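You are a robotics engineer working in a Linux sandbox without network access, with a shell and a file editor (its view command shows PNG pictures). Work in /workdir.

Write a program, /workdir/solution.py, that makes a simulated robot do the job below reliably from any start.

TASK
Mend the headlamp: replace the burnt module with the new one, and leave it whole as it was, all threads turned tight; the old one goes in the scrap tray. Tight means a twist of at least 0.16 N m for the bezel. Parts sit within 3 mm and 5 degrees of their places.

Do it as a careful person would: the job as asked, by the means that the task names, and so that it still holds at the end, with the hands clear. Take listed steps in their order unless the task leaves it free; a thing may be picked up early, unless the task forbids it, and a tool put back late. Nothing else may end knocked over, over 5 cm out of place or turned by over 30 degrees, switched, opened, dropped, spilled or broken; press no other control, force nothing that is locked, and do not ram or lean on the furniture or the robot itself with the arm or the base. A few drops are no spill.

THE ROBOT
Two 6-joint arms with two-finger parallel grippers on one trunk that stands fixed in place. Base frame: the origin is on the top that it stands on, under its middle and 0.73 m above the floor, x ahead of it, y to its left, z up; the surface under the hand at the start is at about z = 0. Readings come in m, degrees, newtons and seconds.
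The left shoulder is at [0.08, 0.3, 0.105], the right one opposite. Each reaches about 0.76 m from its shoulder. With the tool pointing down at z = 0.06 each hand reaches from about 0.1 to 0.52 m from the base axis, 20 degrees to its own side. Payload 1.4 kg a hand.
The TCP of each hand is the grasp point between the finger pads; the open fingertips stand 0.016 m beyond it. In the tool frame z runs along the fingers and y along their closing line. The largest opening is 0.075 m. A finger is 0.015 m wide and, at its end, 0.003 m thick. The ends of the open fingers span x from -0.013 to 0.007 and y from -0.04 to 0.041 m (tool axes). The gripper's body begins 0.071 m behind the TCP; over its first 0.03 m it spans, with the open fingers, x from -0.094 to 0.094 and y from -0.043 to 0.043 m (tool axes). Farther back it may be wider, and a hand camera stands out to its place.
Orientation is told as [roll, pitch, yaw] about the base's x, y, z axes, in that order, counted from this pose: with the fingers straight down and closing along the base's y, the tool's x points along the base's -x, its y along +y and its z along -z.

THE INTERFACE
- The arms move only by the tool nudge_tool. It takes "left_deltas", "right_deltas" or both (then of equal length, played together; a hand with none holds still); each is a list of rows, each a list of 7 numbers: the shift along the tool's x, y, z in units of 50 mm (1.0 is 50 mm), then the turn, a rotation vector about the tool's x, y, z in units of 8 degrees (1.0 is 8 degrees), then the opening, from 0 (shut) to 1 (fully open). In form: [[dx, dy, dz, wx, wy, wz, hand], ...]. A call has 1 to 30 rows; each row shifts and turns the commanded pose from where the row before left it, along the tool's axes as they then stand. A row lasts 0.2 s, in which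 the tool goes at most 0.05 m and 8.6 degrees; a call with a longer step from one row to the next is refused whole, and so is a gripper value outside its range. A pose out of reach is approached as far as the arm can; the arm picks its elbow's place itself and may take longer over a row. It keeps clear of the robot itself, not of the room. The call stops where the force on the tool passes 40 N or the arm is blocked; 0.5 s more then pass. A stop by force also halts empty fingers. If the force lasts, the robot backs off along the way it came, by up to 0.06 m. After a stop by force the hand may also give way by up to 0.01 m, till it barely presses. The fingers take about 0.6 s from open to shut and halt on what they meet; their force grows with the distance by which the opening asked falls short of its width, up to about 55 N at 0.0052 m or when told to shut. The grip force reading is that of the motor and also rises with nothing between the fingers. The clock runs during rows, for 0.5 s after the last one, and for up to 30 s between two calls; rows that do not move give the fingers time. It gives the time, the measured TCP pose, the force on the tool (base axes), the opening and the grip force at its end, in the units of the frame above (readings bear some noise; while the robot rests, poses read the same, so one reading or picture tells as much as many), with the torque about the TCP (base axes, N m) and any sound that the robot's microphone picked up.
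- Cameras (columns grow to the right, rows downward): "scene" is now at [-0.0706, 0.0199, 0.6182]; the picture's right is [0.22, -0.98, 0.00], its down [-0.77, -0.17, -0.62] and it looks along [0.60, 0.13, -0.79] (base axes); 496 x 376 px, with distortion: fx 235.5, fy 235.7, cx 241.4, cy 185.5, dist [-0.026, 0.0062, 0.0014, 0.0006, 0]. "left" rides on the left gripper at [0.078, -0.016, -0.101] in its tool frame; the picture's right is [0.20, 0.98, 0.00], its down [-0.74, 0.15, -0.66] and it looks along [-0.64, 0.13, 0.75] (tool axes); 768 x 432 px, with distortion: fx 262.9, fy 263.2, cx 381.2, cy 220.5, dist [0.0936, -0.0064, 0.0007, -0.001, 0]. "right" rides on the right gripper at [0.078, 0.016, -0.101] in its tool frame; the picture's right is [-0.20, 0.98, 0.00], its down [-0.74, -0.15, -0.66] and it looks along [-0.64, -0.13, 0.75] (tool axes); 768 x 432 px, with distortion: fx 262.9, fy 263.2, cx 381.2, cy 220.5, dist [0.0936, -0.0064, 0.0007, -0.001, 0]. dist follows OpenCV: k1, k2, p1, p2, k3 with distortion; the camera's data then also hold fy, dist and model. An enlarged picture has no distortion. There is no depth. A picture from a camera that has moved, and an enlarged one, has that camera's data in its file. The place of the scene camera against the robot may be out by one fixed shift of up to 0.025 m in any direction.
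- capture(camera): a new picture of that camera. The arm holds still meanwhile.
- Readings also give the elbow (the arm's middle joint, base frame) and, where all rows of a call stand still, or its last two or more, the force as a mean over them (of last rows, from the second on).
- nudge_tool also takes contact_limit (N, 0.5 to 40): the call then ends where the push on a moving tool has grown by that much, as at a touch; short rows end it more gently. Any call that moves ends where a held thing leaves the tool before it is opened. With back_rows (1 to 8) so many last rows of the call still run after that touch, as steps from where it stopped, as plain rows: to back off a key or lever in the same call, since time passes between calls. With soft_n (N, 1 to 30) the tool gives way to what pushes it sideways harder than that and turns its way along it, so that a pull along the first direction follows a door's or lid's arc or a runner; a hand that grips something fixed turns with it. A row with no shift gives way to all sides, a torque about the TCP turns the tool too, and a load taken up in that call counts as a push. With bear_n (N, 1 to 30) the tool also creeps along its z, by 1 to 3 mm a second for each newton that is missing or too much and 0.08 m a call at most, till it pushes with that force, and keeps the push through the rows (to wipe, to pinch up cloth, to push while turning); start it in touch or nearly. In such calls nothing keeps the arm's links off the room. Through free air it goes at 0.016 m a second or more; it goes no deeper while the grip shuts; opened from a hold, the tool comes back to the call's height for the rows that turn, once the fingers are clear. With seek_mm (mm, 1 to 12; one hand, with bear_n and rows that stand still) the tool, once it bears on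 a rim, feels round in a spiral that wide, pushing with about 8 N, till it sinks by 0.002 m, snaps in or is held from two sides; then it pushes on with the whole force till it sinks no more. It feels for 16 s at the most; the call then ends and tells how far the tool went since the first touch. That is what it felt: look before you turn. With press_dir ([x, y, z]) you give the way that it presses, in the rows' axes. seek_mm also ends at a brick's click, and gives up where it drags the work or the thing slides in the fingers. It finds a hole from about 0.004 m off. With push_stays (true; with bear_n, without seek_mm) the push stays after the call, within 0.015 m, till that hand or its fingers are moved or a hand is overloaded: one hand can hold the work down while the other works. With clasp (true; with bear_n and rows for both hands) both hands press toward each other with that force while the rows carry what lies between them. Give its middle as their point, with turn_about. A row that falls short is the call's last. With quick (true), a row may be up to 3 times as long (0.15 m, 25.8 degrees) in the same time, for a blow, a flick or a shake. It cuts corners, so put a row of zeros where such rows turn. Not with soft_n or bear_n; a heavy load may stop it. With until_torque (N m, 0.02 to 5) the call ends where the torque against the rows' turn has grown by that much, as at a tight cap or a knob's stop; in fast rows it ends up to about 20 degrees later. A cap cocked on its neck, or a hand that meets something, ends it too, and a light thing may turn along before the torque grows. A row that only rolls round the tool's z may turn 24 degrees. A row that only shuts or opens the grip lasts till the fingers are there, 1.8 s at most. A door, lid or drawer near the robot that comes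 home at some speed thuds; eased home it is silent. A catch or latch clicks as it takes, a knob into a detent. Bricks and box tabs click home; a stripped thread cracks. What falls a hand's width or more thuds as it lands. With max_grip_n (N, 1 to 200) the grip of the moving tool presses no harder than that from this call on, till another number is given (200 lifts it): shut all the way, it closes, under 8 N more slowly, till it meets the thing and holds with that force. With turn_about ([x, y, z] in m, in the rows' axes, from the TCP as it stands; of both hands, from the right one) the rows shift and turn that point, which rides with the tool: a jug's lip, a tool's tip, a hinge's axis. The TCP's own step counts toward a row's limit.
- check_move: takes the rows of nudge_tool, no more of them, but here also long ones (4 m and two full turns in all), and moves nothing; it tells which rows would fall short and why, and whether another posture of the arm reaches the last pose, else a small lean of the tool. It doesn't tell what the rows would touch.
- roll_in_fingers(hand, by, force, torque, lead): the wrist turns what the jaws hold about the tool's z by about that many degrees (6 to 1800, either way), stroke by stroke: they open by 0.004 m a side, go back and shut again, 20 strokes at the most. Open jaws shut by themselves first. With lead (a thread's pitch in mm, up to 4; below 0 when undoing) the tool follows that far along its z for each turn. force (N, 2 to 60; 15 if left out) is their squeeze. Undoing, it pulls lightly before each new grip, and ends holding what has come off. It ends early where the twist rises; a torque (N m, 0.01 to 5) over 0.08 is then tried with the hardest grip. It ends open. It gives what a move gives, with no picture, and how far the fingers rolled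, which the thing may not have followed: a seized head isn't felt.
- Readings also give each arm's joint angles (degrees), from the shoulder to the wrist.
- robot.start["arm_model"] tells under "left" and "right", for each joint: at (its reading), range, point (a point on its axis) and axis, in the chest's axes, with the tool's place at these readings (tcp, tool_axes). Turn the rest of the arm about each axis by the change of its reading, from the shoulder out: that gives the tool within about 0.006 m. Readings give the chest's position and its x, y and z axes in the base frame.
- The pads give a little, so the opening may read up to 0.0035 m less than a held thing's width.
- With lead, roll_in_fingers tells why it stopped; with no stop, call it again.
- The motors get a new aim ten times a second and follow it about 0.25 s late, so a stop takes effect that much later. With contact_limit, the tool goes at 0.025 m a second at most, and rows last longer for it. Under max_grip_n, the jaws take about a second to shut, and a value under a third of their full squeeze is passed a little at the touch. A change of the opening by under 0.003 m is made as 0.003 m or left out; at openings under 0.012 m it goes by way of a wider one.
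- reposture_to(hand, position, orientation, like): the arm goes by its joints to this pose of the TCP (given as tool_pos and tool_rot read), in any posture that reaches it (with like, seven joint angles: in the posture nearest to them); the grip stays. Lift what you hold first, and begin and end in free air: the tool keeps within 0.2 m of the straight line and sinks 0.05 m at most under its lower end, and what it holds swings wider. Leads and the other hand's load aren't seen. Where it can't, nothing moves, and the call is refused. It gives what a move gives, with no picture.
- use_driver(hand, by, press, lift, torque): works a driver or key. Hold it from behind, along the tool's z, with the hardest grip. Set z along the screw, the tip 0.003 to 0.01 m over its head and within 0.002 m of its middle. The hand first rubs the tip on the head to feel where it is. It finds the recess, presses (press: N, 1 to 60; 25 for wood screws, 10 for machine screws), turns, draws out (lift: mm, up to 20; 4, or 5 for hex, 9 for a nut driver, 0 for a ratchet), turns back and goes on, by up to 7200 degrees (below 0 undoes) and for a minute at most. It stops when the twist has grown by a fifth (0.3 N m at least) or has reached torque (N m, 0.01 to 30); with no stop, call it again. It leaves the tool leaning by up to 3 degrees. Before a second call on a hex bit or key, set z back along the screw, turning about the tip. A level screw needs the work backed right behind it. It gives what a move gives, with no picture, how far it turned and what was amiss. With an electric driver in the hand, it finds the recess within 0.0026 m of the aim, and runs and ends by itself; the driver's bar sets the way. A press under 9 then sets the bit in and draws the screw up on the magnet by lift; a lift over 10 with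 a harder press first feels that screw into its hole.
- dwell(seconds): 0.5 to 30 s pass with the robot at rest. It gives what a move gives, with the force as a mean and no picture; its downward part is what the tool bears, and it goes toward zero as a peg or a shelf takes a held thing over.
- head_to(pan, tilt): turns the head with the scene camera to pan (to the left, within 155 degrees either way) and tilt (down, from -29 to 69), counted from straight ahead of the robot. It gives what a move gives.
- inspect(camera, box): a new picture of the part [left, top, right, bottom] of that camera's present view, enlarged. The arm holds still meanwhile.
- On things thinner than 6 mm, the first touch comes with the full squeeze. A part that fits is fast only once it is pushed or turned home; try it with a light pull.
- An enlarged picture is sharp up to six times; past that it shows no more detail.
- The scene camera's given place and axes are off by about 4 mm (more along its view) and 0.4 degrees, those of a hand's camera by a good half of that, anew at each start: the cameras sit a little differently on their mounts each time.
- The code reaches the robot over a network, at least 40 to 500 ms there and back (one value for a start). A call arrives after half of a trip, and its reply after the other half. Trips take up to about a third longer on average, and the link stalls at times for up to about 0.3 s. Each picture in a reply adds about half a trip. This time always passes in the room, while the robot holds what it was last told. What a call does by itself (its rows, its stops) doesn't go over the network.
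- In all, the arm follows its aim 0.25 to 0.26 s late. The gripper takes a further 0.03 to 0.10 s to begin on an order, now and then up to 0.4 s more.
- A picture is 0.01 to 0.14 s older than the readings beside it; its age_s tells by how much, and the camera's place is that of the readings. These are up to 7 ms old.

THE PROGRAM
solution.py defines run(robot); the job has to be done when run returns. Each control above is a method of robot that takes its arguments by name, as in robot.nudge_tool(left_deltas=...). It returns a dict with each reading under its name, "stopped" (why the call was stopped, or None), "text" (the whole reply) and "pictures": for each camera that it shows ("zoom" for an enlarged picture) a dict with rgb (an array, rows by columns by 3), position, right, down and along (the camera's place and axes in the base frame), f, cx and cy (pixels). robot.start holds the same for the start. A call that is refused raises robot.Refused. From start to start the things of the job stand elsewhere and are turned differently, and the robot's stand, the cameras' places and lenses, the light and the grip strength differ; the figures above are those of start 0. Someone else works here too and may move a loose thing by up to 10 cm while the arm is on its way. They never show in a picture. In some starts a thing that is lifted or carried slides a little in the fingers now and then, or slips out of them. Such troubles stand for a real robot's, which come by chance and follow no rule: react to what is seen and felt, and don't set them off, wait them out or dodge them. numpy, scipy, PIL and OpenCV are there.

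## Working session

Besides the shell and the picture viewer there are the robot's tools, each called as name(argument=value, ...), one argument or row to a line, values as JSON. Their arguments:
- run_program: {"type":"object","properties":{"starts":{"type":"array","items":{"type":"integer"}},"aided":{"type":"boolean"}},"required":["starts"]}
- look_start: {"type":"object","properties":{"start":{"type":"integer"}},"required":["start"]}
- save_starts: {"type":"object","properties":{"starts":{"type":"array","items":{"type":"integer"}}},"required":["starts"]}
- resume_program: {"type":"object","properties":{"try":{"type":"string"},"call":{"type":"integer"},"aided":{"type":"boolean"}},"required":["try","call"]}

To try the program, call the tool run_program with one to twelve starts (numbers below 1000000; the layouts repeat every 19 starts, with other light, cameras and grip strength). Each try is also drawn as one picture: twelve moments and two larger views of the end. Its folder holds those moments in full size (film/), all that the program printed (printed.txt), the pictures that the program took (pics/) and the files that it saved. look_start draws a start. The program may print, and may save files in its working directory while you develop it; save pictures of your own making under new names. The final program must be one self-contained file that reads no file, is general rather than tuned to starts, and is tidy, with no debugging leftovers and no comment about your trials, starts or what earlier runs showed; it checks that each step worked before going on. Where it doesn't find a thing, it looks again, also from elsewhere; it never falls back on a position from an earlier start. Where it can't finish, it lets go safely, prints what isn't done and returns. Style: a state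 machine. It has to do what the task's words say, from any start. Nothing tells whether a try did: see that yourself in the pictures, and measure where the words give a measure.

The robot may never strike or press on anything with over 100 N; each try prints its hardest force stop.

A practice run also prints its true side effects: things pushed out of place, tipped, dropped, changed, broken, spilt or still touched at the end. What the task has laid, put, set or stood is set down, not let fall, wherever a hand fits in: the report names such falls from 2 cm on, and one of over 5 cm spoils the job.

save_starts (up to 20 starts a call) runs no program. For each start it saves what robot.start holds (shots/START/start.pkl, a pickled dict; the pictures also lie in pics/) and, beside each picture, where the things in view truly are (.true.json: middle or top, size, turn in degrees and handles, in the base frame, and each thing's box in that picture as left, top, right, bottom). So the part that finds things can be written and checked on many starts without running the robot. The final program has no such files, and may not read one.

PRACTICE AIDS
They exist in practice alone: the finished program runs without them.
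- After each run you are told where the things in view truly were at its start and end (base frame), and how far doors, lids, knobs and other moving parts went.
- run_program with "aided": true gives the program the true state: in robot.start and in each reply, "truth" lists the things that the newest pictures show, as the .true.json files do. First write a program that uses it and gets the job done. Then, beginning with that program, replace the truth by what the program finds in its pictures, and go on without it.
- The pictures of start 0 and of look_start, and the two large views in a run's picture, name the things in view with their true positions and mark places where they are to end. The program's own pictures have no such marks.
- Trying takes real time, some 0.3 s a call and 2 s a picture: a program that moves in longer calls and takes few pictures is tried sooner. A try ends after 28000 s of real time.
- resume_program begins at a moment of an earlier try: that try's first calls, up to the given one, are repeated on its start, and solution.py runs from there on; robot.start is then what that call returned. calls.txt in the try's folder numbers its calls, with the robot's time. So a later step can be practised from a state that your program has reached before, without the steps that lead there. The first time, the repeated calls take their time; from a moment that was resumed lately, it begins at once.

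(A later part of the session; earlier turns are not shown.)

```bash
cd /workdir; sed -n 1,560p lamp.py
```

```text
"""Mends a headlamp: the burnt module comes out and goes in the scrap tray, the new one goes in.

The bezel is unscrewed and stood aside, then the reflector with its lens; the modules are changed; all goes back
in the reverse order and the bezel is screwed up to its stop. A state machine (Job) takes these steps, checks each
by sight or by the grip, and after a mishap frees the hands and goes on from what it then sees.

All places are in a world frame at the middle of the green board, on the bench's top. The board's rim shows each
camera where it truly is, and the round parts are measured by drawing their outlines onto the edges in a picture.
Lengths are in metres unless said otherwise.
"""
import itertools
from collections import Counter, namedtuple
from contextlib import suppress
from enum import Enum, auto
from functools import cached_property

import cv2
import numpy as np
from scipy.optimize import lsq_linear
from scipy.spatial.transform import Rotation

EDGE_FLOOR = 0.035
BOARD_HALF = np.array([0.1605, 0.2405])
BOARD_TOP = 0.012
BODY_TOP = 0.043
NECK_TOP = 0.05
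NECK_BORE = 0.0136
STRAP_TOP = 0.03
TRAY_FLOOR = 0.016
TRAY_RIM = 0.032
TRAY_SIDES = np.array([0.07, 0.09])
TONE_DOUBT = np.array([0.3, 0.12, 0.15])
ANY, BRIGHTER, DARKER, REDDER = np.array([[0, 0, 0], [1, 0, 0], [-1, 0, 0], [0, 1, 0]])
OPEN_WIDTH = 0.075
PADS = np.array([0.002, 0.0, 0.012])

# Outlines of the right hand's fingers as its camera sees them, in tool axes with the jaws shut:
# inner root, inner knee, both corners of the tip, outer knee, shoulder. The left hand is the mirror image.
FINGERS = 1e-3 * np.array([
    [[-28.59, 1.65, -22.35], [-0.98, 3.23, 7.0], [5.53, 1.23, 11.63],
     [8.13, -0.83, 12.81], [7.78, -5.96, -14.21], [5.63, -22.85, -47.76]],
    [[-42.54, 0.95, -37.97], [-5.23, -1.75, 0.31], [6.96, -1.06, 10.66],
     [7.78, 1.64, 12.92], [8.34, 6.42, -15.46], [8.45, 23.71, -57.22]]])


# ---------------------------------------------------------------- geometry

UP = np.array([0.0, 0.0, 1.0])
FINGERS_DOWN = np.diag([-1.0, 1.0, -1.0])
STRAIGHTEST_ELBOW = np.radians(30)


def turn(vector):
    """Rotation matrix of a rotation vector."""
    return cv2.Rodrigues(np.asarray(vector, float))[0]


def turn_vector(matrix):
    return Rotation.from_matrix(matrix).as_rotvec()


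def frame(axes=np.eye(3), origin=(0, 0, 0)):
    result = np.eye(4)
    result[:3, :3], result[:3, 3] = axes, origin
    return result


def nudge_frame(six):
    """Frame for three small turns and three shifts."""
    return frame(turn(six[:3]), six[3:6])


def apply(pose, points):
    return np.asarray(points) @ pose[:3, :3].T + pose[:3, 3]


def unit(vectors):
    vectors = np.asarray(vectors, float)
    return vectors / (np.linalg.norm(vectors, axis=-1, keepdims=True) + 1e-12)


def square_up(axes):
    left, _, right = np.linalg.svd(axes)
    return left @ right


def distance(points, other):
    """Distance in plan view."""
    return np.linalg.norm((points - other)[..., :2], axis=-1)


def at_height(point, z):
    return np.array([point[0], point[1], z])


class Chain:
    """Kinematics of one arm in the base frame; angles in radians."""

    def __init__(self, start, side):
        model = start["arm_model"][side]
        self.joints = joints = [i for i, axis in enumerate(model["axis"]) if np.any(axis)]
        chest = frame(square_up(np.transpose(start["chest axes"])), start["chest position"])
        self.home = np.radians(model["at"])[joints]
        self.limits = np.radians(model["range"])[joints]
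        self.limits[2, 0] = STRAIGHTEST_ELBOW
        self.points = apply(chest, np.array(model["point"])[joints])
        self.axes = unit(np.array(model["axis"])[joints]) @ chest[:3, :3].T
        self.tool = chest @ frame(square_up(np.transpose(model["tool_axes"])), model["tcp"])

    def walk(self, angles):
        pose, points, axes = np.eye(4), [], []
        for point, axis, angle in zip(self.points, self.axes, angles - self.home):
            points.append(apply(pose, point))
            axes.append(pose[:3, :3] @ axis)
            spin = turn(axis * angle)
            pose = pose @ frame(spin, point - spin @ point)
        return pose @ self.tool, np.array(points), np.array(axes)

    def forward(self, angles):
        return self.walk(angles)[0]

    def inverse(self, goal, angles, low=-np.inf, high=np.inf):
        """Joint angles near the given ones that reach the goal; at the bounds the tool leans to get near it."""
        angles = np.clip(angles, low, high)
        for _ in range(25):
            pose, points, axes = self.walk(angles)
            miss = np.r_[goal[:3, 3] - pose[:3, 3], 0.05 * turn_vector(goal[:3, :3] @ pose[:3, :3].T)]
            slope = np.vstack([np.cross(axes, pose[:3, 3] - points).T, 0.05 * axes.T])
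            room = np.clip([low - angles, high - angles], -0.3, 0.3)
            step = lsq_linear(slope, miss, room, method="bvls").x
            angles = angles + step
            if np.abs(step).max() < 1e-4:
                break
        return angles


def robust_fit(misses, start, mean, information, scale, rounds=3):
    """Gauss-Newton fit of pixel misses with a Gaussian prior; misses far over scale count little.

    Returns the parameters, their information matrix and the misses left.
    """
    values = np.array(start, float)
    for _ in range(rounds):
        miss = misses(values)
        slope = np.stack([(misses(values + 1e-6 * e) - miss) / 1e-6 for e in np.eye(len(values))], 1)
        weight = 1 / (2 * scale * (1 + (miss / scale) ** 2)) ** 2
        total = information + (slope.T * weight) @ slope
        values -= np.linalg.solve(total, slope.T @ (weight * miss) + information @ (values - mean))
    return values, total, misses(values)


def grid(*ranges):
    """All points of a grid, given (half width, step) for each axis."""
    axes = [np.arange(-half, half + step / 2, step) for half, step in ranges]
    return np.stack(np.meshgrid(*axes), -1).reshape(-1, len(ranges))


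def spread(*sigmas):
    """Information matrix of independent errors."""
    return np.diag(1 / np.hstack(sigmas).astype(float) ** 2)


# ---------------------------------------------------------------- pictures

class View:
    """A picture with its lens and its pose (camera to world)."""

    def __init__(self, picture):
        self.rgb = np.asarray(picture["rgb"], np.float32)
        self.height, self.width = self.rgb.shape[:2]
        self.focal = np.array([picture["f"], picture.get("fy", picture["f"])])
        self.centre = np.array([picture["cx"], picture["cy"]])
        self.lens = np.array(picture.get("dist", np.zeros(5)), float)
        axes = np.stack([picture["right"], picture["down"], picture["along"]], 1)
        self.told = frame(square_up(axes), picture["position"])
        self.pose = self.told
        self.hidden = np.zeros((self.height, self.width), np.uint8)

    def local(self, points, pose=None):
        pose = self.pose if pose is None else pose
        return (np.asarray(points) - pose[:3, 3]) @ pose[:3, :3]

    def project(self, points, pose=None):
        local = self.local(points, pose)
        flat = np.clip(local[..., :2] / np.maximum(local[..., 2:], 1e-3), -2.5, 2.5)
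        x, y = flat[..., 0], flat[..., 1]
        k1, k2, p1, p2, k3 = self.lens
        r2 = np.minimum(x * x + y * y, 6.0)
        gain = 1 + r2 * (k1 + r2 * (k2 + r2 * k3))
        bent = np.stack([x * gain + 2 * p1 * x * y + p2 * (r2 + 2 * x * x),
                         y * gain + 2 * p2 * x * y + p1 * (r2 + 2 * y * y)], -1)
        return bent * self.focal + self.centre

    def rays(self, pixels):
        """Directions of pixels in the camera's own axes."""
        flat = (np.reshape(pixels, (-1, 1, 2)) - self.centre) / self.focal
        flat = cv2.undistortPointsIter(flat, np.eye(3), self.lens, None, None, (cv2.TERM_CRITERIA_COUNT, 20, 0))
        return np.c_[flat[:, 0], np.ones(len(flat))]

    def on_plane(self, rays, z, pose=None):
        pose = self.pose if pose is None else pose
        rays = rays @ pose[:3, :3].T
        return pose[:3, 3] + rays * (z - pose[2, 3]) / np.minimum(rays[:, 2:], -1e-3)

    def pixels_per_metre(self, point):
        return self.focal[0] / max(self.local(point)[2], 0.02)

    def shows(self, pixels, margin=3):
        """Which pixels lie in the picture and are not known to be covered."""
        x, y = np.moveaxis(np.round(pixels).astype(int), -1, 0)
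        inside = (x >= margin) & (x < self.width - margin) & (y >= margin) & (y < self.height - margin)
        return inside & (self.hidden[np.clip(y, 0, self.height - 1), np.clip(x, 0, self.width - 1)] == 0)

    def hide(self, points, margin):
        """Marks the convex outline of the points, grown by a margin in metres, as covered."""
        hull = cv2.convexHull(np.round(self.project(points)).astype(np.int32))
        grow = int(np.ceil(2 * margin * self.pixels_per_metre(np.mean(points, 0))))
        cv2.fillConvexPoly(self.hidden, hull, 1)
        cv2.polylines(self.hidden, [hull], True, 1, max(1, grow))

    def box_round(self, points):
        """A box of the picture's own proportions round the points, for an enlarged picture."""
        pixels, size = self.project(points), np.array([self.width, self.height])
        half = size / 2 * np.clip(np.max((np.ptp(pixels, axis=0) + 12) / size), 1 / 6, 1)
        middle = np.clip((pixels.min(0) + pixels.max(0)) / 2, half, size - half)
        return np.r_[middle - half, middle + half].round().astype(int).tolist()

    @staticmethod
    def sample(image, pixels):
        flat = np.asarray(pixels, np.float32).reshape(-1, pixels.shape[-2], 2)
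        parts = [cv2.remap(image, flat[i:i + 30000], None, cv2.INTER_LINEAR, borderMode=cv2.BORDER_REPLICATE)
                 for i in range(0, len(flat), 30000)]
        return np.concatenate(parts).reshape(*pixels.shape[:-1], -1)

    @cached_property
    def tones(self):
        """Log brightness, redness and yellowness: edges in them outlast shadows."""
        red, green, blue = np.log(cv2.GaussianBlur(self.rgb, (0, 0), 0.8) + 20).transpose(2, 0, 1)
        return np.dstack([(red + 2 * green + blue) / 4, 1.5 * (red - green), green - blue])

    @cached_property
    def slopes(self):
        blurred = cv2.GaussianBlur(self.tones, (0, 0), 1.0)
        return [cv2.Sobel(blurred, cv2.CV_32F, dx, 1 - dx, scale=0.5) for dx in (1, 0)]

    def novelty(self, before, points, size):
        """How much each point shows a patch of about that size with edges that an earlier picture lacked."""
        now, then = np.dstack(self.slopes), np.dstack(before.slopes)
        new = np.linalg.norm([now, now - then], axis=-1).min(0)
        new = np.float32(np.clip(new / EDGE_FLOOR / 2 - 1, 0, 1) * (1 - self.hidden))
        sigma = size * self.pixels_per_metre(points.mean(0))
        patches = cv2.GaussianBlur(new, (0, 0), 0.7 * sigma) - cv2.GaussianBlur(new, (0, 0), 2 * sigma)
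        return self.sample(patches, self.project(points[:, None])).ravel()

    @cached_property
    def board(self):
        """Mask of the green board."""
        green = cv2.GaussianBlur(self.tones[..., 2] - self.tones[..., 1], (0, 0), 1.5)
        mask = (green > np.percentile(green, 98) - 0.09).astype(np.uint8)
        _, labels, stats, _ = cv2.connectedComponentsWithStats(cv2.morphologyEx(mask, cv2.MORPH_OPEN, np.ones((3, 3))))
        large = stats[:, cv2.CC_STAT_AREA] > 0.002 * mask.size
        large[0] = False
        return large[labels]

    @cached_property
    def board_tones(self):
        return np.median(self.tones[self.board] if self.board.any() else self.tones.reshape(-1, 3), 0)

    @cached_property
    def rim(self):
        """Rays through the board's rim, and rays one pixel farther out."""
        mask = self.board.astype(np.uint8)
        contours = cv2.findContours(mask, cv2.RETR_EXTERNAL, cv2.CHAIN_APPROX_NONE)[0]
        if not contours:
            return np.zeros((2, 0, 3))
        pixels = np.vstack([contour[::3, 0] for contour in contours]).astype(float)
        flat = (self.rays(pixels)[:, :2] * self.focal).astype(np.float32)
        hull = cv2.convexHull(flat)
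        outermost = np.array([cv2.pointPolygonTest(hull, point, True) < 3.5 for point in flat.tolist()])
        pixels = pixels[outermost & self.shows(pixels, 6)]
        if len(pixels) < 10:
            return np.zeros((2, 0, 3))
        soft = cv2.GaussianBlur(mask.astype(np.float32), (0, 0), 3)
        slope = np.dstack([cv2.Sobel(soft, cv2.CV_32F, dx, 1 - dx) for dx in (1, 0)])
        normals = -unit(self.sample(slope, pixels))
        green = cv2.GaussianBlur(self.rgb @ np.float32([-0.015, 0.025, -0.01]), (0, 0), 0.8)
        pixels, clear = self.edges(pixels, normals, 3, DARKER, green)
        return np.array([self.rays(pixels), self.rays(pixels + normals)])[:, clear]

    def rim_misses(self, pose):
        """How many pixels each rim point lies outside the board as seen from the pose."""
        here, beyond = (np.max(np.abs(self.on_plane(rays, BOARD_TOP, pose)[:, :2]) - BOARD_HALF, 1)
                        for rays in self.rim)
        return here / np.maximum(np.abs(beyond - here), 0.7 * (pose[2, 3] - BOARD_TOP) / self.focal[0])

    def normals(self, points, ways, pose=None):
        """Pixels of outline points and the picture's normals there, from (tangent, outward) pairs in space."""
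        pixels = self.project(points, pose)
        along = unit(self.project(points + 1e-4 * ways[..., 0, :], pose) - pixels)
        normals = along[..., ::-1] * [1, -1]
        side = np.sum((self.project(points + 1e-4 * ways[..., 1, :], pose) - pixels) * normals, -1, keepdims=True)
        return pixels, np.where(side < 0, -normals, normals)

    def support(self, pixels, normals, outside):
        """How well candidate outlines (candidates x points x 2) lie on edges, from 0 to 1."""
        dx, dy = (self.sample(slope, pixels) for slope in self.slopes)
        across = dx * normals[..., :1] + dy * normals[..., 1:]
        along = dx * normals[..., 1:] - dy * normals[..., :1]
        strength = np.maximum(np.linalg.norm(across, axis=-1) - np.linalg.norm(along, axis=-1), 0)
        shown = self.shows(pixels)
        merit = shown * (np.sum(across * outside, -1) >= 0) * strength / (strength + 2 * EDGE_FLOOR)
        return merit.sum(-1) / np.maximum(shown.sum(-1), 0.5 * shown.shape[-1])

    def edges(self, pixels, normals, reach, outside, image=None):
        """Finds the edge across each normal; outside tells how the tones change across it.

        Returns the edge pixels and which of them are clear.
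        """
        image = self.tones if image is None else image
        steps = np.arange(-reach - 1.5, reach + 1.6, 0.5)
        lines = pixels[:, None] + normals[:, None] * steps[:, None]
        beside = normals[:, None, ::-1] * [1, -1]
        profile = sum(self.sample(image, lines + k * beside) for k in (-1.5, 0, 1.5)) / 3
        change = profile[:, 4:] - profile[:, :-4]
        strength = np.linalg.norm(change, axis=2)
        steps = steps[3:-3]
        before, here, after = strength[:, :-2], strength[:, 1:-1], strength[:, 2:]
        peak = (here >= before) & (here > after) & (np.sum(change[:, 1:-1] * outside[..., None, :], 2) >= 0)
        merit = peak * np.sqrt(here) * np.exp(-0.5 * (steps / (0.7 * reach)) ** 2)
        rows, best = np.arange(len(pixels)), merit.argmax(1)
        a, b, c = before[rows, best], here[rows, best], after[rows, best]
        offset = steps[best] + 0.25 * np.clip((a - c) / (a - 2 * b + c - 1e-9), -1, 1)
        clear = peak[rows, best] & (b > EDGE_FLOOR) & self.shows(pixels)
        return pixels + normals * offset[:, None], clear


# ---------------------------------------------------------------- where the cameras and hands truly are

def settle_on_rim(view, pose_of, mean, information):
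    """Fits the parameters behind a camera's pose to the board's rim; None if the rim does not bear it out."""
    if view.rim.shape[1] < 25:
        return None
    values = mean
    for scale in (40, 15, 5, 1.5, 0.5):
        values, total, miss = robust_fit(lambda x: view.rim_misses(pose_of(x)), values, mean,
                                         information * 0.5 / scale, scale)
    if np.mean(np.abs(miss) < 1) < 0.5 or (values - mean) @ information @ (values - mean) > 60:
        return None
    return values, total


def find_board(view):
    """Places the scene camera in the world, whose frame is the board's; returns the base's pose or None."""
    if view.rim.shape[1] < 25:
        return None
    rim = view.on_plane(view.rim[0], BOARD_TOP, view.told)[:, :2]
    middle, sides, angle = cv2.minAreaRect(rim.astype(np.float32))
    if np.abs(np.sort(sides) / BOARD_HALF / 2 - 1).max() > 0.2:
        return None
    yaw = np.radians((angle + (90 if sides[0] > sides[1] else 0) + 90) % 180 - 90)
    base = np.linalg.inv(frame(turn(yaw * UP), at_height(middle, 0)))
    fit = settle_on_rim(view, lambda x: base @ view.told @ nudge_frame(x), np.zeros(6), spread([0.02] * 3, [0.02] * 3))
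    if fit is None:
        return None
    view.pose = base @ view.told @ nudge_frame(fit[0])
    return base


def finger_corners(side, width):
    corners = FINGERS + np.array([[[0, -width / 2, 0]], [[0, width / 2, 0]]])
    return corners * [1, 1 if side == "right" else -1, 1]


def find_mount(view, side, nominal):
    """The hand camera's pose in tool axes, from the outline of the open fingers; None if they are unclear."""
    points, ways = [], []
    for corners in finger_corners(side, OPEN_WIDTH):
        away = np.array([0, np.sign(corners[0, 1]), 0])
        for a, b, count, outward in zip(corners, corners[1:], (10, 3, 1, 6, 12), (-away, -away, [1, 0, 1], away, away)):
            points += [a + (b - a) * (0.08 + 0.84 * (i + 0.5) / count) for i in range(count)]
            ways += [[unit(b - a), outward]] * count
    points, ways = np.array(points), np.array(ways)
    shifts = grid((0.005, 0.001), (0.005, 0.001), (0.009, 0.001))
    pixels = view.project(points - (shifts @ nominal[:3, :3].T)[:, None], nominal)
    support = view.support(pixels, view.normals(points, ways, nominal)[1], BRIGHTER)
    values = np.r_[0, 0, 0, shifts[support.argmax()]]
    for reach in (3, 2):
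        pixels, normals = view.normals(points, ways, nominal @ nudge_frame(values))
        found, clear = view.edges(pixels, normals, reach, BRIGHTER)
        values, _, miss = robust_fit(
            lambda x: np.sum((view.project(points, nominal @ nudge_frame(x)) - found) * normals, 1)[clear],
            values, np.zeros(6), spread([0.003] * 3, 0.0015, 0.0015, 0.003), reach / 5)
    return nominal @ nudge_frame(values) if np.sum(np.abs(miss) < 0.6) > 0.6 * len(points) else None


class Calibration:
    """Maps an arm's read joint angles to its tool's true pose, learning from each sight of the board.

    Parameters: lasting joint offsets, the joints' play at the moment, and the base's pose.
    """

    PLAY = np.radians([0.17, 0.08, 0.08, 0.08, 0.08, 0.1])
    DRIFT = np.radians(0.04)

    def __init__(self, chain, base):
        self.chain, self.base = chain, base
        self.values, self.last_angles = np.zeros(18), chain.home
        self.covariance = np.linalg.inv(spread(np.radians([2, 2, 2, 3, 3, 3]), self.PLAY,
                                               0.002, 0.002, 0.015, 0.02, 0.02, 0.002))

    def tool(self, angles, values=None):
        values = self.values if values is None else values
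        return self.base @ nudge_frame(values[12:]) @ self.chain.forward(angles + values[:6] + values[6:12])

    def bounds(self):
        """Lowest and highest read angles at which both the reading and the joint itself keep off the stops."""
        low, high = self.chain.limits.T
        return low + 0.015 - np.minimum(self.values[:6], 0), high - 0.015 - np.maximum(self.values[:6], 0)

    def angles(self, goal, seed):
        """Read joint angles that put the tool at the goal, or as near as it gets."""
        offsets = self.values[:6] + self.values[6:12]
        goal = np.linalg.inv(self.base @ nudge_frame(self.values[12:])) @ goal
        return self.chain.inverse(goal, seed + offsets, *(self.bounds() + offsets)) - offsets

    def learn(self, view, angles, mount):
        mean, covariance = self.values.copy(), self.covariance.copy()
        mean[6:12] = covariance[6:12] = covariance[:, 6:12] = 0
        drift = self.DRIFT + 0.004 * np.linalg.norm((angles - self.last_angles)[:5])
        covariance += np.diag(np.r_[[drift] * 6, self.PLAY, np.zeros(6)] ** 2)
        fit = settle_on_rim(view, lambda x: self.tool(angles, x) @ mount, mean, np.linalg.inv(covariance))
        if fit is not None:
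            self.values, self.covariance, self.last_angles = fit[0], np.linalg.inv(fit[1]), angles
        return fit is not None

    def learn_height(self, angles, point, z, doubt):
        """Takes in that a point, given in tool axes, truly lies at the height z."""
        def height(values):
            return apply(self.tool(angles, values), point)[2]

        slope = np.array([(height(self.values + 1e-6 * e) - height(self.values)) / 1e-6 for e in np.eye(18)])
        gain = self.covariance @ slope / (slope @ self.covariance @ slope + doubt ** 2)
        self.values = self.values + gain * (z - height(self.values))
        self.covariance = self.covariance - np.outer(gain, slope @ self.covariance)


# ---------------------------------------------------------------- the round parts

# How freely a thing may sit: its likely tilt and rise, and the lowest and highest it is sought at.
Play = namedtuple("Play", "tilt rise low high")
FLAT = Play(0.01, 0.001, 0, 0)
STANDING = Play(0.01, 0.002, -0.003, 0.003)
PERCHED = Play(0.08, 0.005, -0.003, 0.01)
HELD = Play(0.08, 0.005, -0.016, 0.006)
LOOSE = Play(0.3, 0.02, 0, 0.04)


class Shape:
    """A round part whose foot is its origin; sizes are given in millimetres.

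    A ring is (radius, height, arc, outside): arc says whether all of it shows, its near side, or as much as does
    of a cylinder's end; outside is as in View.edges.
    A wall is (radius, lower height, upper height, outside) and gives the two sides of the outline.
    """

    def __init__(self, name, radius, height, rings, walls=()):
        self.name, self.radius, self.height = name, radius / 1000, height / 1000
        self.rings, self.walls, self.sinks = rings, walls, self.radius < NECK_BORE

    def outline(self, pose, eye, count):
        """Outline seen from the eye, in the part's axes: points, (tangent, outward) pairs and polarity.

        What is sunk in the lamp's neck is left out.
        """
        x, y, z = (eye - pose[:3, 3]) @ pose[:3, :3]
        limb = np.arccos(min(0.95, self.radius / max(np.hypot(x, y), 1e-6)))
        rows = []
        for radius, height, arc, outside in self.rings:
            half = np.pi if arc == "all" or arc == "end" and 1000 * z / height > 1 else limb
            steps = int(count * 2 * half * np.sqrt(radius / 15))
            rows += [(radius, height, half * ((2 * i + 1) / steps - 1), 0, *outside) for i in range(steps)]
        for radius, low, high, outside in self.walls:
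            steps = max(2, int(count * (high - low) / 20))
            rows += [(radius, height, angle, 1, *outside)
                     for height in np.linspace(low, high, steps) for angle in (-limb, limb)]
        if self.sinks and pose[2, 3] > BODY_TOP - 0.008:
            rows = [row for row in rows if pose[2, 3] + row[1] / 1000 > NECK_TOP]
        radius, height, angle, upright, *outside = np.transpose(rows)
        angle += np.arctan2(y, x)
        outward = np.stack([np.cos(angle), np.sin(angle), 0 * angle], 1)
        tangent = np.where(upright[:, None], UP, np.cross(UP, outward))
        points = (radius[:, None] * outward + height[:, None] * UP) / 1000
        return points, np.stack([tangent, outward], 1), np.transpose(outside)

    def hull(self, pose):
        angles = np.linspace(0, 2 * np.pi, 24)
        return apply(pose, [(self.radius * np.cos(a), self.radius * np.sin(a), z)
                            for a in angles for z in (0, self.height)])

    def support(self, view, pose, shifts):
        """How well the outline lies on the view's edges with the pose shifted in each of these ways."""
        points, ways, outside = self.outline(pose, view.pose[:3, 3], 5)
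        points = apply(pose, points)
        normals = view.normals(points, ways @ pose[:3, :3].T)[1]
        return view.support(view.project(points + shifts[:, None]), normals, outside)

    def spot(self, view, pose, reach, play):
        """Tries the part all round the pose; returns up to three distinct poses with their support."""
        shifts = grid((reach, 0.001), (reach, 0.001), ((play.high - play.low) / 2, 0.001))
        shifts[:, 2] += (play.high + play.low) / 2
        support, middles = self.support(view, pose, shifts), view.project(self.hull(pose).mean(0) + shifts)
        floor, best = max(0.4, 0.8 * support.max()), []
        while len(best) < 3 and support.max() > floor:
            best.append((frame(origin=shifts[support.argmax()]) @ pose, support.max()))
            support[np.linalg.norm(middles - middles[support.argmax()], axis=1) < 3] = 0
        return best

    def tie(self, view, pose, reach):
        """Ties the outline to the edges near it; returns the misses for any pose, and how many points can show."""
        points, ways, outside = self.outline(pose, view.pose[:3, 3], 14)
        pixels, normals = view.normals(apply(pose, points), ways @ pose[:3, :3].T)
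        found, clear = view.edges(pixels, normals, reach, outside)
        return (lambda moved: np.sum((view.project(apply(moved, points)) - found) * normals, 1)[clear],
                max(view.shows(pixels).sum(), 0.3 * len(pixels)))

    def fit(self, views, pose, expected, play):
        """Draws the outline from the pose onto the edges; returns the new pose and the share that lies on them."""
        information = spread(play.tilt, play.tilt, 1e-3, 0.05, 0.05, play.rise)
        start = np.linalg.inv(expected) @ pose
        values, scale = np.r_[turn_vector(start[:3, :3]), start[:3, 3]], views[0].pixels_per_metre(pose[:3, 3]) / 1000
        for reach in np.maximum(2, scale * np.array([1.4, 1.1, 0.8, 0.5, 0.3])):
            ties, shown = zip(*(self.tie(view, expected @ nudge_frame(values), reach) for view in views))
            values, _, miss = robust_fit(lambda x: np.hstack([tie(expected @ nudge_frame(x)) for tie in ties]),
                                         values, np.zeros(6), information, reach / 2.5)
        return expected @ nudge_frame(values), np.sum(np.abs(miss) < reach / 2) / sum(shown)

    def refine(self, wide, close, spots, expected, play):
        """The best fit in the close view, from spots in the wide one; of like fits, that nearest the expected."""
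        def merit(fit):
            return fit[1] - 10 * np.linalg.norm(fit[0][:3, 3] - expected[:3, 3])

        best = max((self.fit([close], self.fit([wide], pose, expected, play)[0], expected, play)
                    for pose, _ in spots), key=merit, default=(None, 0))
        if spots and best[1] < 0.8:
            step = 0.0018 * unit(at_height(close.pose[:3, 3] - best[0][:3, 3], 0))
            best = max(best, *(self.fit([close], frame(origin=k * step) @ best[0], expected, play) for k in (-1, 1)),
                       key=merit)
        return best


class Part(Shape):
    """A shape that gets handled.

    A face is (radius, height, tones against the board's). The pads take the part at the height pads
    above its foot with the force squeeze. In the whole lamp its foot is seat above that of its base.
    """

    def __init__(self, *sizes, faces, pads, squeeze, base, seat, **outline):
        super().__init__(*sizes, **outline)
        self.pads, self.squeeze, self.base, self.seat = pads / 1000, squeeze, base, seat / 1000
```

```bash
cd /workdir; sed -n 560,905p lamp.py
```

```text
        self.pads, self.squeeze, self.base, self.seat = pads / 1000, squeeze, base, seat / 1000
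        angles = np.linspace(0, 2 * np.pi, 6, endpoint=False)
        self.face_points = np.array([(r * np.cos(a), r * np.sin(a), z) for r, z, _ in faces for a in angles]) / 1000
        self.face_tones = np.repeat([tones for _, _, tones in faces], len(angles), 0)

    def unlikeness(self, view, feet, axes=np.eye(3)):
        """How far the colours are from those of the part with its foot at each of these places, from 0 to 1."""
        pixels = view.project(feet[:, None] + self.face_points @ axes.T)
        miss = np.sum(((view.sample(view.tones, pixels) - view.board_tones - self.face_tones) / TONE_DOUBT) ** 2, -1)
        return np.where(view.shows(pixels), miss / (miss + 3), 1).mean(1)

    def likely_feet(self, view, feet):
        """Those of the feet at which the colours best suit the part."""
        unlikeness, best = self.unlikeness(view, feet), []
        while len(best) < 4 and unlikeness.min() < 0.6:
            best.append(feet[unlikeness.argmin()])
            unlikeness[np.linalg.norm(feet - best[-1], axis=1) < self.radius] = 1
        return best


class Toppled(Part):
    """A part that does not stand level on its foot, seen as a plain cylinder of the given tones round its middle."""

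    def __init__(self, part, tones):
        radius, half = 1000 * part.radius, 500 * part.height
        super().__init__("toppled " + part.name, radius, 2 * half,
                         rings=[(radius, -half, "end", ANY), (radius, half, "end", ANY)],
                         walls=[(radius, 1 - half, half - 1, ANY)],
                         faces=[(radius / 2, radius, tones)], pads=0, squeeze=0, base=None, seat=0)
        self.part, self.sinks = part, False

    def middle(self, tilt):
        """Height of the middle when the part touches down with its axis so many degrees from the vertical."""
        return self.radius * np.sin(np.radians(tilt)) + self.height / 2 * abs(np.cos(np.radians(tilt)))

    def locate(self, views, foot):
        """The pose on or over the foot that best suits all the views, and the share of its outline on edges."""
        shifts = grid((0.016, 0.002), (0.016, 0.002), (LOOSE.high / 2, 0.002)) + LOOSE.high / 2 * UP
        trials = []
        for tilt, headings in ((0, 1), (18, 6), (36, 10), (54, 14), (72, 18), (90, 19)):
            for heading in np.linspace(0, 2 * np.pi, headings, endpoint=False):
                pose = frame(turn(heading * UP) @ turn([0, np.radians(tilt), 0]), foot + self.middle(tilt) * UP)
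                merit = np.mean([self.support(view, pose, shifts) for view in views], 0) - 2 * shifts[:, 2]
                trials.append((merit.max(), frame(origin=shifts[merit.argmax()]) @ pose))
        trials.sort(key=lambda trial: -trial[0])
        return max((self.fit(views, pose, pose, LOOSE) for _, pose in trials[:8]), key=lambda fit: fit[1])

    def heads_up(self, views, pose):
        """Whether the upper end of the part has the rings of its top."""
        pose = pose @ frame(origin=-self.height / 2 * UP)
        return self.part.fit(views, pose, pose, STANDING)[1] > 0.58

    def top_way(self, views, pose):
        """Which way the top of the part on its side points: the end that shows best is the top or like the wall."""
        view, axes = max(itertools.product(views, (pose[:3, :3], pose[:3, :3] @ FINGERS_DOWN)),
                         key=lambda pair: (pair[0].pose - pose)[:3, 3] @ pair[1][:, 2])
        end = pose[None, :3, 3] + self.height / 2 * axes[:, 2]
        as_top = self.part.unlikeness(view, end - self.height * axes[:, 2], axes)
        as_wall = self.unlikeness(view, end - self.radius * axes[:, 2], axes)
        return axes[:, 2] * np.sign(as_wall - as_top)


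NECK = Shape("neck", 19, 7, [(19.0, 0, "near", REDDER), (17.7, 6.9, "near", ANY), (13.6, 6.95, "all", BRIGHTER)])
NECK_SIDE = Shape("neck's side", 19, 7, NECK.rings[:2])
REFLECTOR_FOOT = Shape("reflector's foot", 17.7, 23, [(17.65, 0, "near", ANY)])
OLD_MODULE = Part("burnt module", 12.2, 18,
                  rings=[(12.1, 16.35, "all", ANY), (9.65, 17.4, "all", ANY), (12.1, 0, "near", ANY)],
                  walls=[(12.1, 2, 15, ANY)],
                  faces=[(6, 17.4, (-0.85, 0.27, 0.05)), (11, 17, (-0.75, 0.17, -0.04))],
                  pads=14.5, squeeze=15, base=NECK, seat=0)
NEW_MODULE = Part("new module", 12.2, 18,
                  rings=[(12.1, 16.35, "all", ANY), (9.7, 17.4, "all", REDDER), (12.1, 0, "near", ANY)],
                  walls=[(12.15, 2, 15, ANY)],
                  faces=[(1, 19, (0.35, 0.19, 0.5)), (6.5, 17.4, (0.55, 0.11, -0.04))],
                  pads=14.5, squeeze=15, base=NECK, seat=0)
OPTICS = Part("reflector and lens", 17.7, 32.3,
              rings=[(17.65, 32.3, "all", DARKER), (17.75, 23.4, "near", ANY), (17.65, 0, "near", ANY)],
              walls=[(17.7, 2, 22, ANY)],
              faces=[(5, 32, (0.35, 0.01, -0.09)), (14, 32, (0.3, 0.02, -0.09))],
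              pads=9, squeeze=15, base=NECK, seat=12)
REFLECTOR = Part("reflector", 17.7, 23.2,
                 rings=[(17.7, 23.2, "all", ANY), (15.15, 23.2, "all", ANY)],
                 faces=[(16.5, 23.2, (-0.35, 0.13, -0.04)), (11, 23.2, (-0.45, 0.09, -0.09))],
                 pads=9, squeeze=15, base=NECK, seat=12)
LENS = Part("lens", 17.7, 15.6,
            rings=[(17.65, 15.6, "all", DARKER), (17.7, 6.6, "near", DARKER)],
            faces=[(5, 15.6, (0.35, 0.01, -0.09)), (14, 15.6, (0.3, 0.02, -0.09))],
            pads=12, squeeze=15, base=REFLECTOR, seat=17)
BEZEL = Part("bezel", 23.6, 48.8,
             rings=[(23.6, 0, "near", ANY), (14.65, 48.8, "all", ANY), (22.25, 48.6, "all", ANY)],
             walls=[(23.65, 3, 40, ANY)],
             faces=[(8, 48.8, (-1.5, 0.1, -0.04)), (18.5, 48.8, (-0.9, 0.08, -0.12))],
             pads=18, squeeze=22, base=NECK, seat=5)
TOPPLED = {part: Toppled(part, tones) for part, tones in (
    (OLD_MODULE, (-1.0, 0.15, -0.05)), (NEW_MODULE, (-0.2, 0.6, 0.33)), (OPTICS, (-0.3, 0.14, -0.04)),
    (REFLECTOR, (-0.3, 0.14, -0.04)), (LENS, (0.3, 0.02, -0.09)), (BEZEL, (-1.1, 0.08, -0.1)))}


def find_patch(view, redness, yellowness, z):
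    """Middle and sides of the largest patch on or near the board whose colour lies in the given ranges, or None."""
    _, red, yellow = np.moveaxis(view.tones - view.board_tones, -1, 0)
    mask = (redness[0] < red) & (red < redness[1]) & (yellowness[0] < yellow) & (yellow < yellowness[1])
    mask = cv2.morphologyEx(mask.astype(np.uint8), cv2.MORPH_OPEN, np.ones((3, 3)))
    if len(rows) < 40:
        return None
    points = view.on_plane(view.rays(np.c_[columns, rows].astype(float)), z)[:, :2]
    points = points[np.all(np.abs(points) < BOARD_HALF + [0.04, 0.12], 1)]
    if len(points) < 40:
        return None
    points = points[np.linalg.norm(points - np.median(points, 0), axis=1) < 0.08]
    if len(points) < 40:
        return None
    middle, sides, _ = cv2.minAreaRect(points.astype(np.float32))
    return np.array(middle), np.sort(sides)


def find_lamp(view):
    """Foot of the lamp's neck, roughly, or None."""
    patch = find_patch(view, (0.62, 1.1), (0.2, 1.0), BODY_TOP - 0.005)
    return at_height(patch[0], BODY_TOP) if patch and 0.03 < patch[1][0] and patch[1][1] < 0.1 else None


def find_tray(view):
    """Middle of the scrap tray's floor, or None unless all of it is seen."""
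    patch = find_patch(view, (0.9, 3.0), (-0.3, 0.2), TRAY_FLOOR + 0.007)
    return at_height(patch[0], TRAY_FLOOR) if patch and np.abs(patch[1] - TRAY_SIDES - 0.008).max() < 0.02 else None


def stays_behind(lamp, before, after):
    """Whether the lamp's orange body kept its place in the world, not in the picture, while the hand rose."""
    points = lamp + grid((0.04, 0.001), (0.04, 0.001), (0, 1)) - 0.003 * UP
    points = points[before.shows(before.project(points)) & after.shows(after.project(points))]

    def orange(view, projector):
        return np.clip(view.sample(view.tones, projector.project(points))[:, 1] - before.board_tones[1], 0.35, 0.6)

    first = orange(before, before)
    return np.abs(orange(after, after) - first).sum() < np.abs(orange(after, before) - first).sum()


# ---------------------------------------------------------------- the arms

class Trouble(Exception):
    """A step did not turn out as it should."""


def hold_for(pads, lean):
    """Tool pose in the axes of an upright part that the pads take so high over its foot."""
    return frame(turn([0, -np.radians(lean), 0]) @ FINGERS_DOWN, pads * UP) @ frame(origin=-PADS)


class Arm:
    """One arm with its gripper and camera.

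    It is steered by the foot of an upright part that it holds or is about to take: hold is the tool's pose
    in that part's axes, and spin (degrees) turns the hand clockwise from the line out of the shoulder.
    """

    FRICTION = np.radians([0.2, 0.7, 0.55, 0.4, 0.25, 0.35])
    SHAKE = np.outer([2.2, -1.9, 1.6, -1.4, 1.25, -1.1, 1.0, -0.9, 0.8, -0.7, 0], FRICTION * [1, 1, -1, 1, 1, 1])

    def __init__(self, robot, side, base):
        self.robot, self.side = robot, side
        self.chain = Chain(robot.start, side)
        self.calibration = Calibration(self.chain, base)
        self.trunk, self.shoulder = base[:3, 3], apply(base, self.chain.points[0])
        self.outward = base[:3, 1] * (1 if side == "left" else -1)
        self.ahead = base[:3, 0]
        self.read(robot.start)
        self.command = self.goal = self.angles
        self.opening, self.part = 1.0, None
        self.hold, self.spin = frame(FINGERS_DOWN), 0
        view = View(robot.start["pictures"][side])
        self.told_mount = np.linalg.inv(self.chain.forward(self.angles)) @ view.told
        self.mount = find_mount(view, side, self.told_mount)

    def read(self, reply):
        reading = {key[len(self.side) + 1:]: value for key, value in reply.items() if key.startswith(self.side + "_")}
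        axes = Rotation.from_euler("xyz", reading["tool_rot"], degrees=True).as_matrix() @ FINGERS_DOWN
        rough = np.radians(reading["joint angles"])[self.chain.joints]
        self.angles = self.chain.inverse(frame(axes, reading["tool_pos"]), rough)
        self.width, self.twist = reading["gripper_width"], reading["ft_torque"][2]

    @property
    def tool(self):
        return self.calibration.tool(self.angles)

    @property
    def held(self):
        """Pose of the part that the hand holds or aims at."""
        return self.tool @ np.linalg.inv(self.hold)

    @property
    def tips(self):
        """Height of the fingertips over that part's foot."""
        return apply(self.hold, PADS + 0.004 * UP)[2]

    def bearing(self, point):
        return np.arctan2(point[1] - self.shoulder[1], point[0] - self.shoulder[0])

    def stand(self, point, spin):
        return frame(turn((self.bearing(point) - np.radians(spin)) * UP), point)

    def margin(self, point, spin, hold):
        """Degrees left to the nearest joint limit in that pose; below zero, by how much the tool must lean."""
        goal = self.stand(point, spin) @ hold
        seed = np.r_[self.bearing(point), self.chain.home[1:5], -np.radians(spin)]
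        seed[[0, 5]] *= self.chain.axes[[0, 5], 2]
        angles, (low, high) = self.calibration.angles(goal, seed), self.calibration.bounds()
        room = np.minimum(angles - low, high - angles) * [1, 1, 0.4, 1, 1, 1]
        lean = turn_vector(goal[:3, :3].T @ self.calibration.tool(angles)[:3, :3])
        return np.degrees(room.min() - np.linalg.norm(lean))

    def send(self, rows, **options):
        reply = self.robot.nudge_tool(**{self.side + "_deltas": rows}, **options)
        self.read(reply)
        if reply["stopped"] or "out of reach" in reply["text"]:
            self.command = self.goal = self.angles
            raise Trouble(f"the {self.side} arm stopped ({reply['stopped'] or 'out of reach'})")

    def play(self, commands):
        """Commands the joint angles one after the other, a row each."""
        low, high = self.calibration.bounds()
        rows, angles = [], self.command
        for target in np.clip(commands, low - 0.007, high + 0.007):
            whole = np.linalg.inv(self.chain.forward(angles)) @ self.chain.forward(target)
            pieces = 1 + int(max(np.linalg.norm(whole[:3, 3]) / 0.047,
                                 np.degrees(np.linalg.norm(turn_vector(whole[:3, :3]))) / 8.3))
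            poses = [self.chain.forward(between) for between in np.linspace(angles, target, pieces + 1)]
            for before, after in zip(poses, poses[1:]):
                step = np.linalg.inv(before) @ after
                rows.append(np.r_[step[:3, 3] / 0.05, np.degrees(turn_vector(step[:3, :3])) / 8, self.opening].tolist())
            angles = target
        for first in range(0, len(rows), 30):
            self.send(rows[first:first + 30])
        self.command = angles
        if self.part and not self.holds(self.part):
            raise Trouble(f"the {self.part.name} left the fingers")

    def follow(self, poses):
        """Moves the tool through the poses, leading each joint by its friction."""
        path = [self.goal]
        for pose in poses:
            path.append(self.calibration.angles(pose, path[-1]))
        self.play(path[1:] + self.FRICTION * np.clip(np.diff(path, axis=0) / np.radians(0.08), -1, 1))
        self.goal = path[-1]

    def move(self, point, spin=None, step=0.025, swing=6.5):
        """Takes the part's foot straight to the point, by at most step metres and swing degrees a row."""
        self.spin = self.spin if spin is None else spin
        start = self.calibration.tool(self.goal) @ np.linalg.inv(self.hold)
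        origin = start[:3, 3]
        first_spin = (np.degrees(self.bearing(origin) - np.arctan2(start[1, 0], start[0, 0])) + 180) % 360 - 180
        tilt = turn_vector(self.stand(origin, first_spin)[:3, :3].T @ start[:3, :3])
        rows = 1 + int(max(np.linalg.norm(point - origin) / step, abs(self.spin - first_spin) / swing,
                           np.degrees(np.linalg.norm(tilt)) / swing))
        self.follow([self.stand(origin + (point - origin) * t, first_spin + (self.spin - first_spin) * t)
                     @ frame(turn(tilt * (1 - t))) @ self.hold for t in np.arange(1, rows + 1) / rows])

    def shake(self, point):
        """Comes to rest on the point with a fading shake, which frees the joints from their friction."""
        goal = self.calibration.angles(self.stand(point, self.spin) @ self.hold, self.goal)
        self.play(goal + self.SHAKE)
        self.goal = goal

    def settle(self, point):
        """Comes to rest on a point; a small miss shows how far the command has crept, a large one is a touch."""
        self.shake(point)
        miss = np.linalg.norm((self.chain.forward(self.angles) - self.chain.forward(self.command))[:3, 3])
        self.command = self.command + 0.001 / max(miss, 0.0025) * (self.angles - self.command)

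    def rise(self, z, step=0.012):
        if self.held[2, 3] < z - 0.002:
            self.move(at_height(self.held[:3, 3], z), step=step)

    def holds(self, part):
        return abs(self.width - 2 * part.radius + 0.0013) < 0.002

    def open(self, width=OPEN_WIDTH):
        self.opening, self.part = min(1.0, width / OPEN_WIDTH), None
        self.send([[0, 0, 0, 0, 0, 0, self.opening]])

    def shut(self, squeeze):
        self.opening = 0.0
        self.send([[0, 0, 0, 0, 0, 0, 0.0]], max_grip_n=squeeze)
        return self.width

    def close(self, part, squeeze=None):
        width = self.width
        self.shut(squeeze or part.squeeze)
        if not self.holds(part):
            self.open(width)
            raise Trouble(f"the fingers did not close on the {part.name}")
        self.part = part

    def placed(self, picture):
        """The view of a picture from this hand's camera, with the fingers marked."""
        view, tool = View(picture), self.tool
        view.pose = tool @ self.mount
        for corners in finger_corners(self.side, self.width):
            view.hide(apply(tool, [*corners[2:], [0.008, corners[2, 1], -0.05]]), 0.0005)
        return view

    def look(self):
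        """A wide view, from which the arm also learns where it truly is."""
        picture = self.robot.capture(camera=self.side)["pictures"][self.side]
        bare = View(picture)
        if self.mount is None:
            self.mount = find_mount(bare, self.side, self.told_mount)
            if self.mount is None:
                raise Trouble(f"the {self.side} fingers cannot be made out")
        self.sure = self.calibration.learn(bare, self.angles, self.mount)
        return self.placed(picture)

    def close_up(self, wide, points):
        box = wide.box_round(points)
        return self.placed(self.robot.inspect(camera=self.side, box=box)["pictures"]["zoom"])

    def measure(self, wide, *sought):
        """Poses of shapes, each given with its expected pose, how far aside it may be and its play; None if unseen.

        Earlier shapes may cover later ones. Those that stand at a known height must be seen at it,
        and then refine the calibration.
        """
        tool, close, poses = self.tool, None, []
        for shape, expected, reach, play in sought:
            spots = shape.spot(wide, expected, reach, play)
            if spots and close is None:
                hulls = [other.hull(pose) for other, pose, *_ in sought[1:]]
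                close = self.close_up(wide, np.vstack([shape.hull(spots[0][0]), *hulls]))
            pose, share = shape.refine(wide, close, spots, expected, play)
            level = play is STANDING and expected[2, 3] in (0, BOARD_TOP, BODY_TOP)
            seen = share > 0.58 and not (level and abs(pose[2, 3] - expected[2, 3]) > 0.0035)
            poses.append(np.linalg.inv(tool) @ pose if seen else None)
            if seen and level and share > 0.75:
                doubt = 0.025 * np.sum(wide.local(pose[:3, 3]) ** 2)
                self.calibration.learn_height(self.angles, poses[-1][:3, 3], expected[2, 3], doubt)
            for view in filter(None, (wide, close)):
                view.hide(shape.hull(pose if seen else expected), 0.0005)
        return [None if pose is None else self.tool @ pose for pose in poses]


# ---------------------------------------------------------------- the job

class Step(Enum):
```

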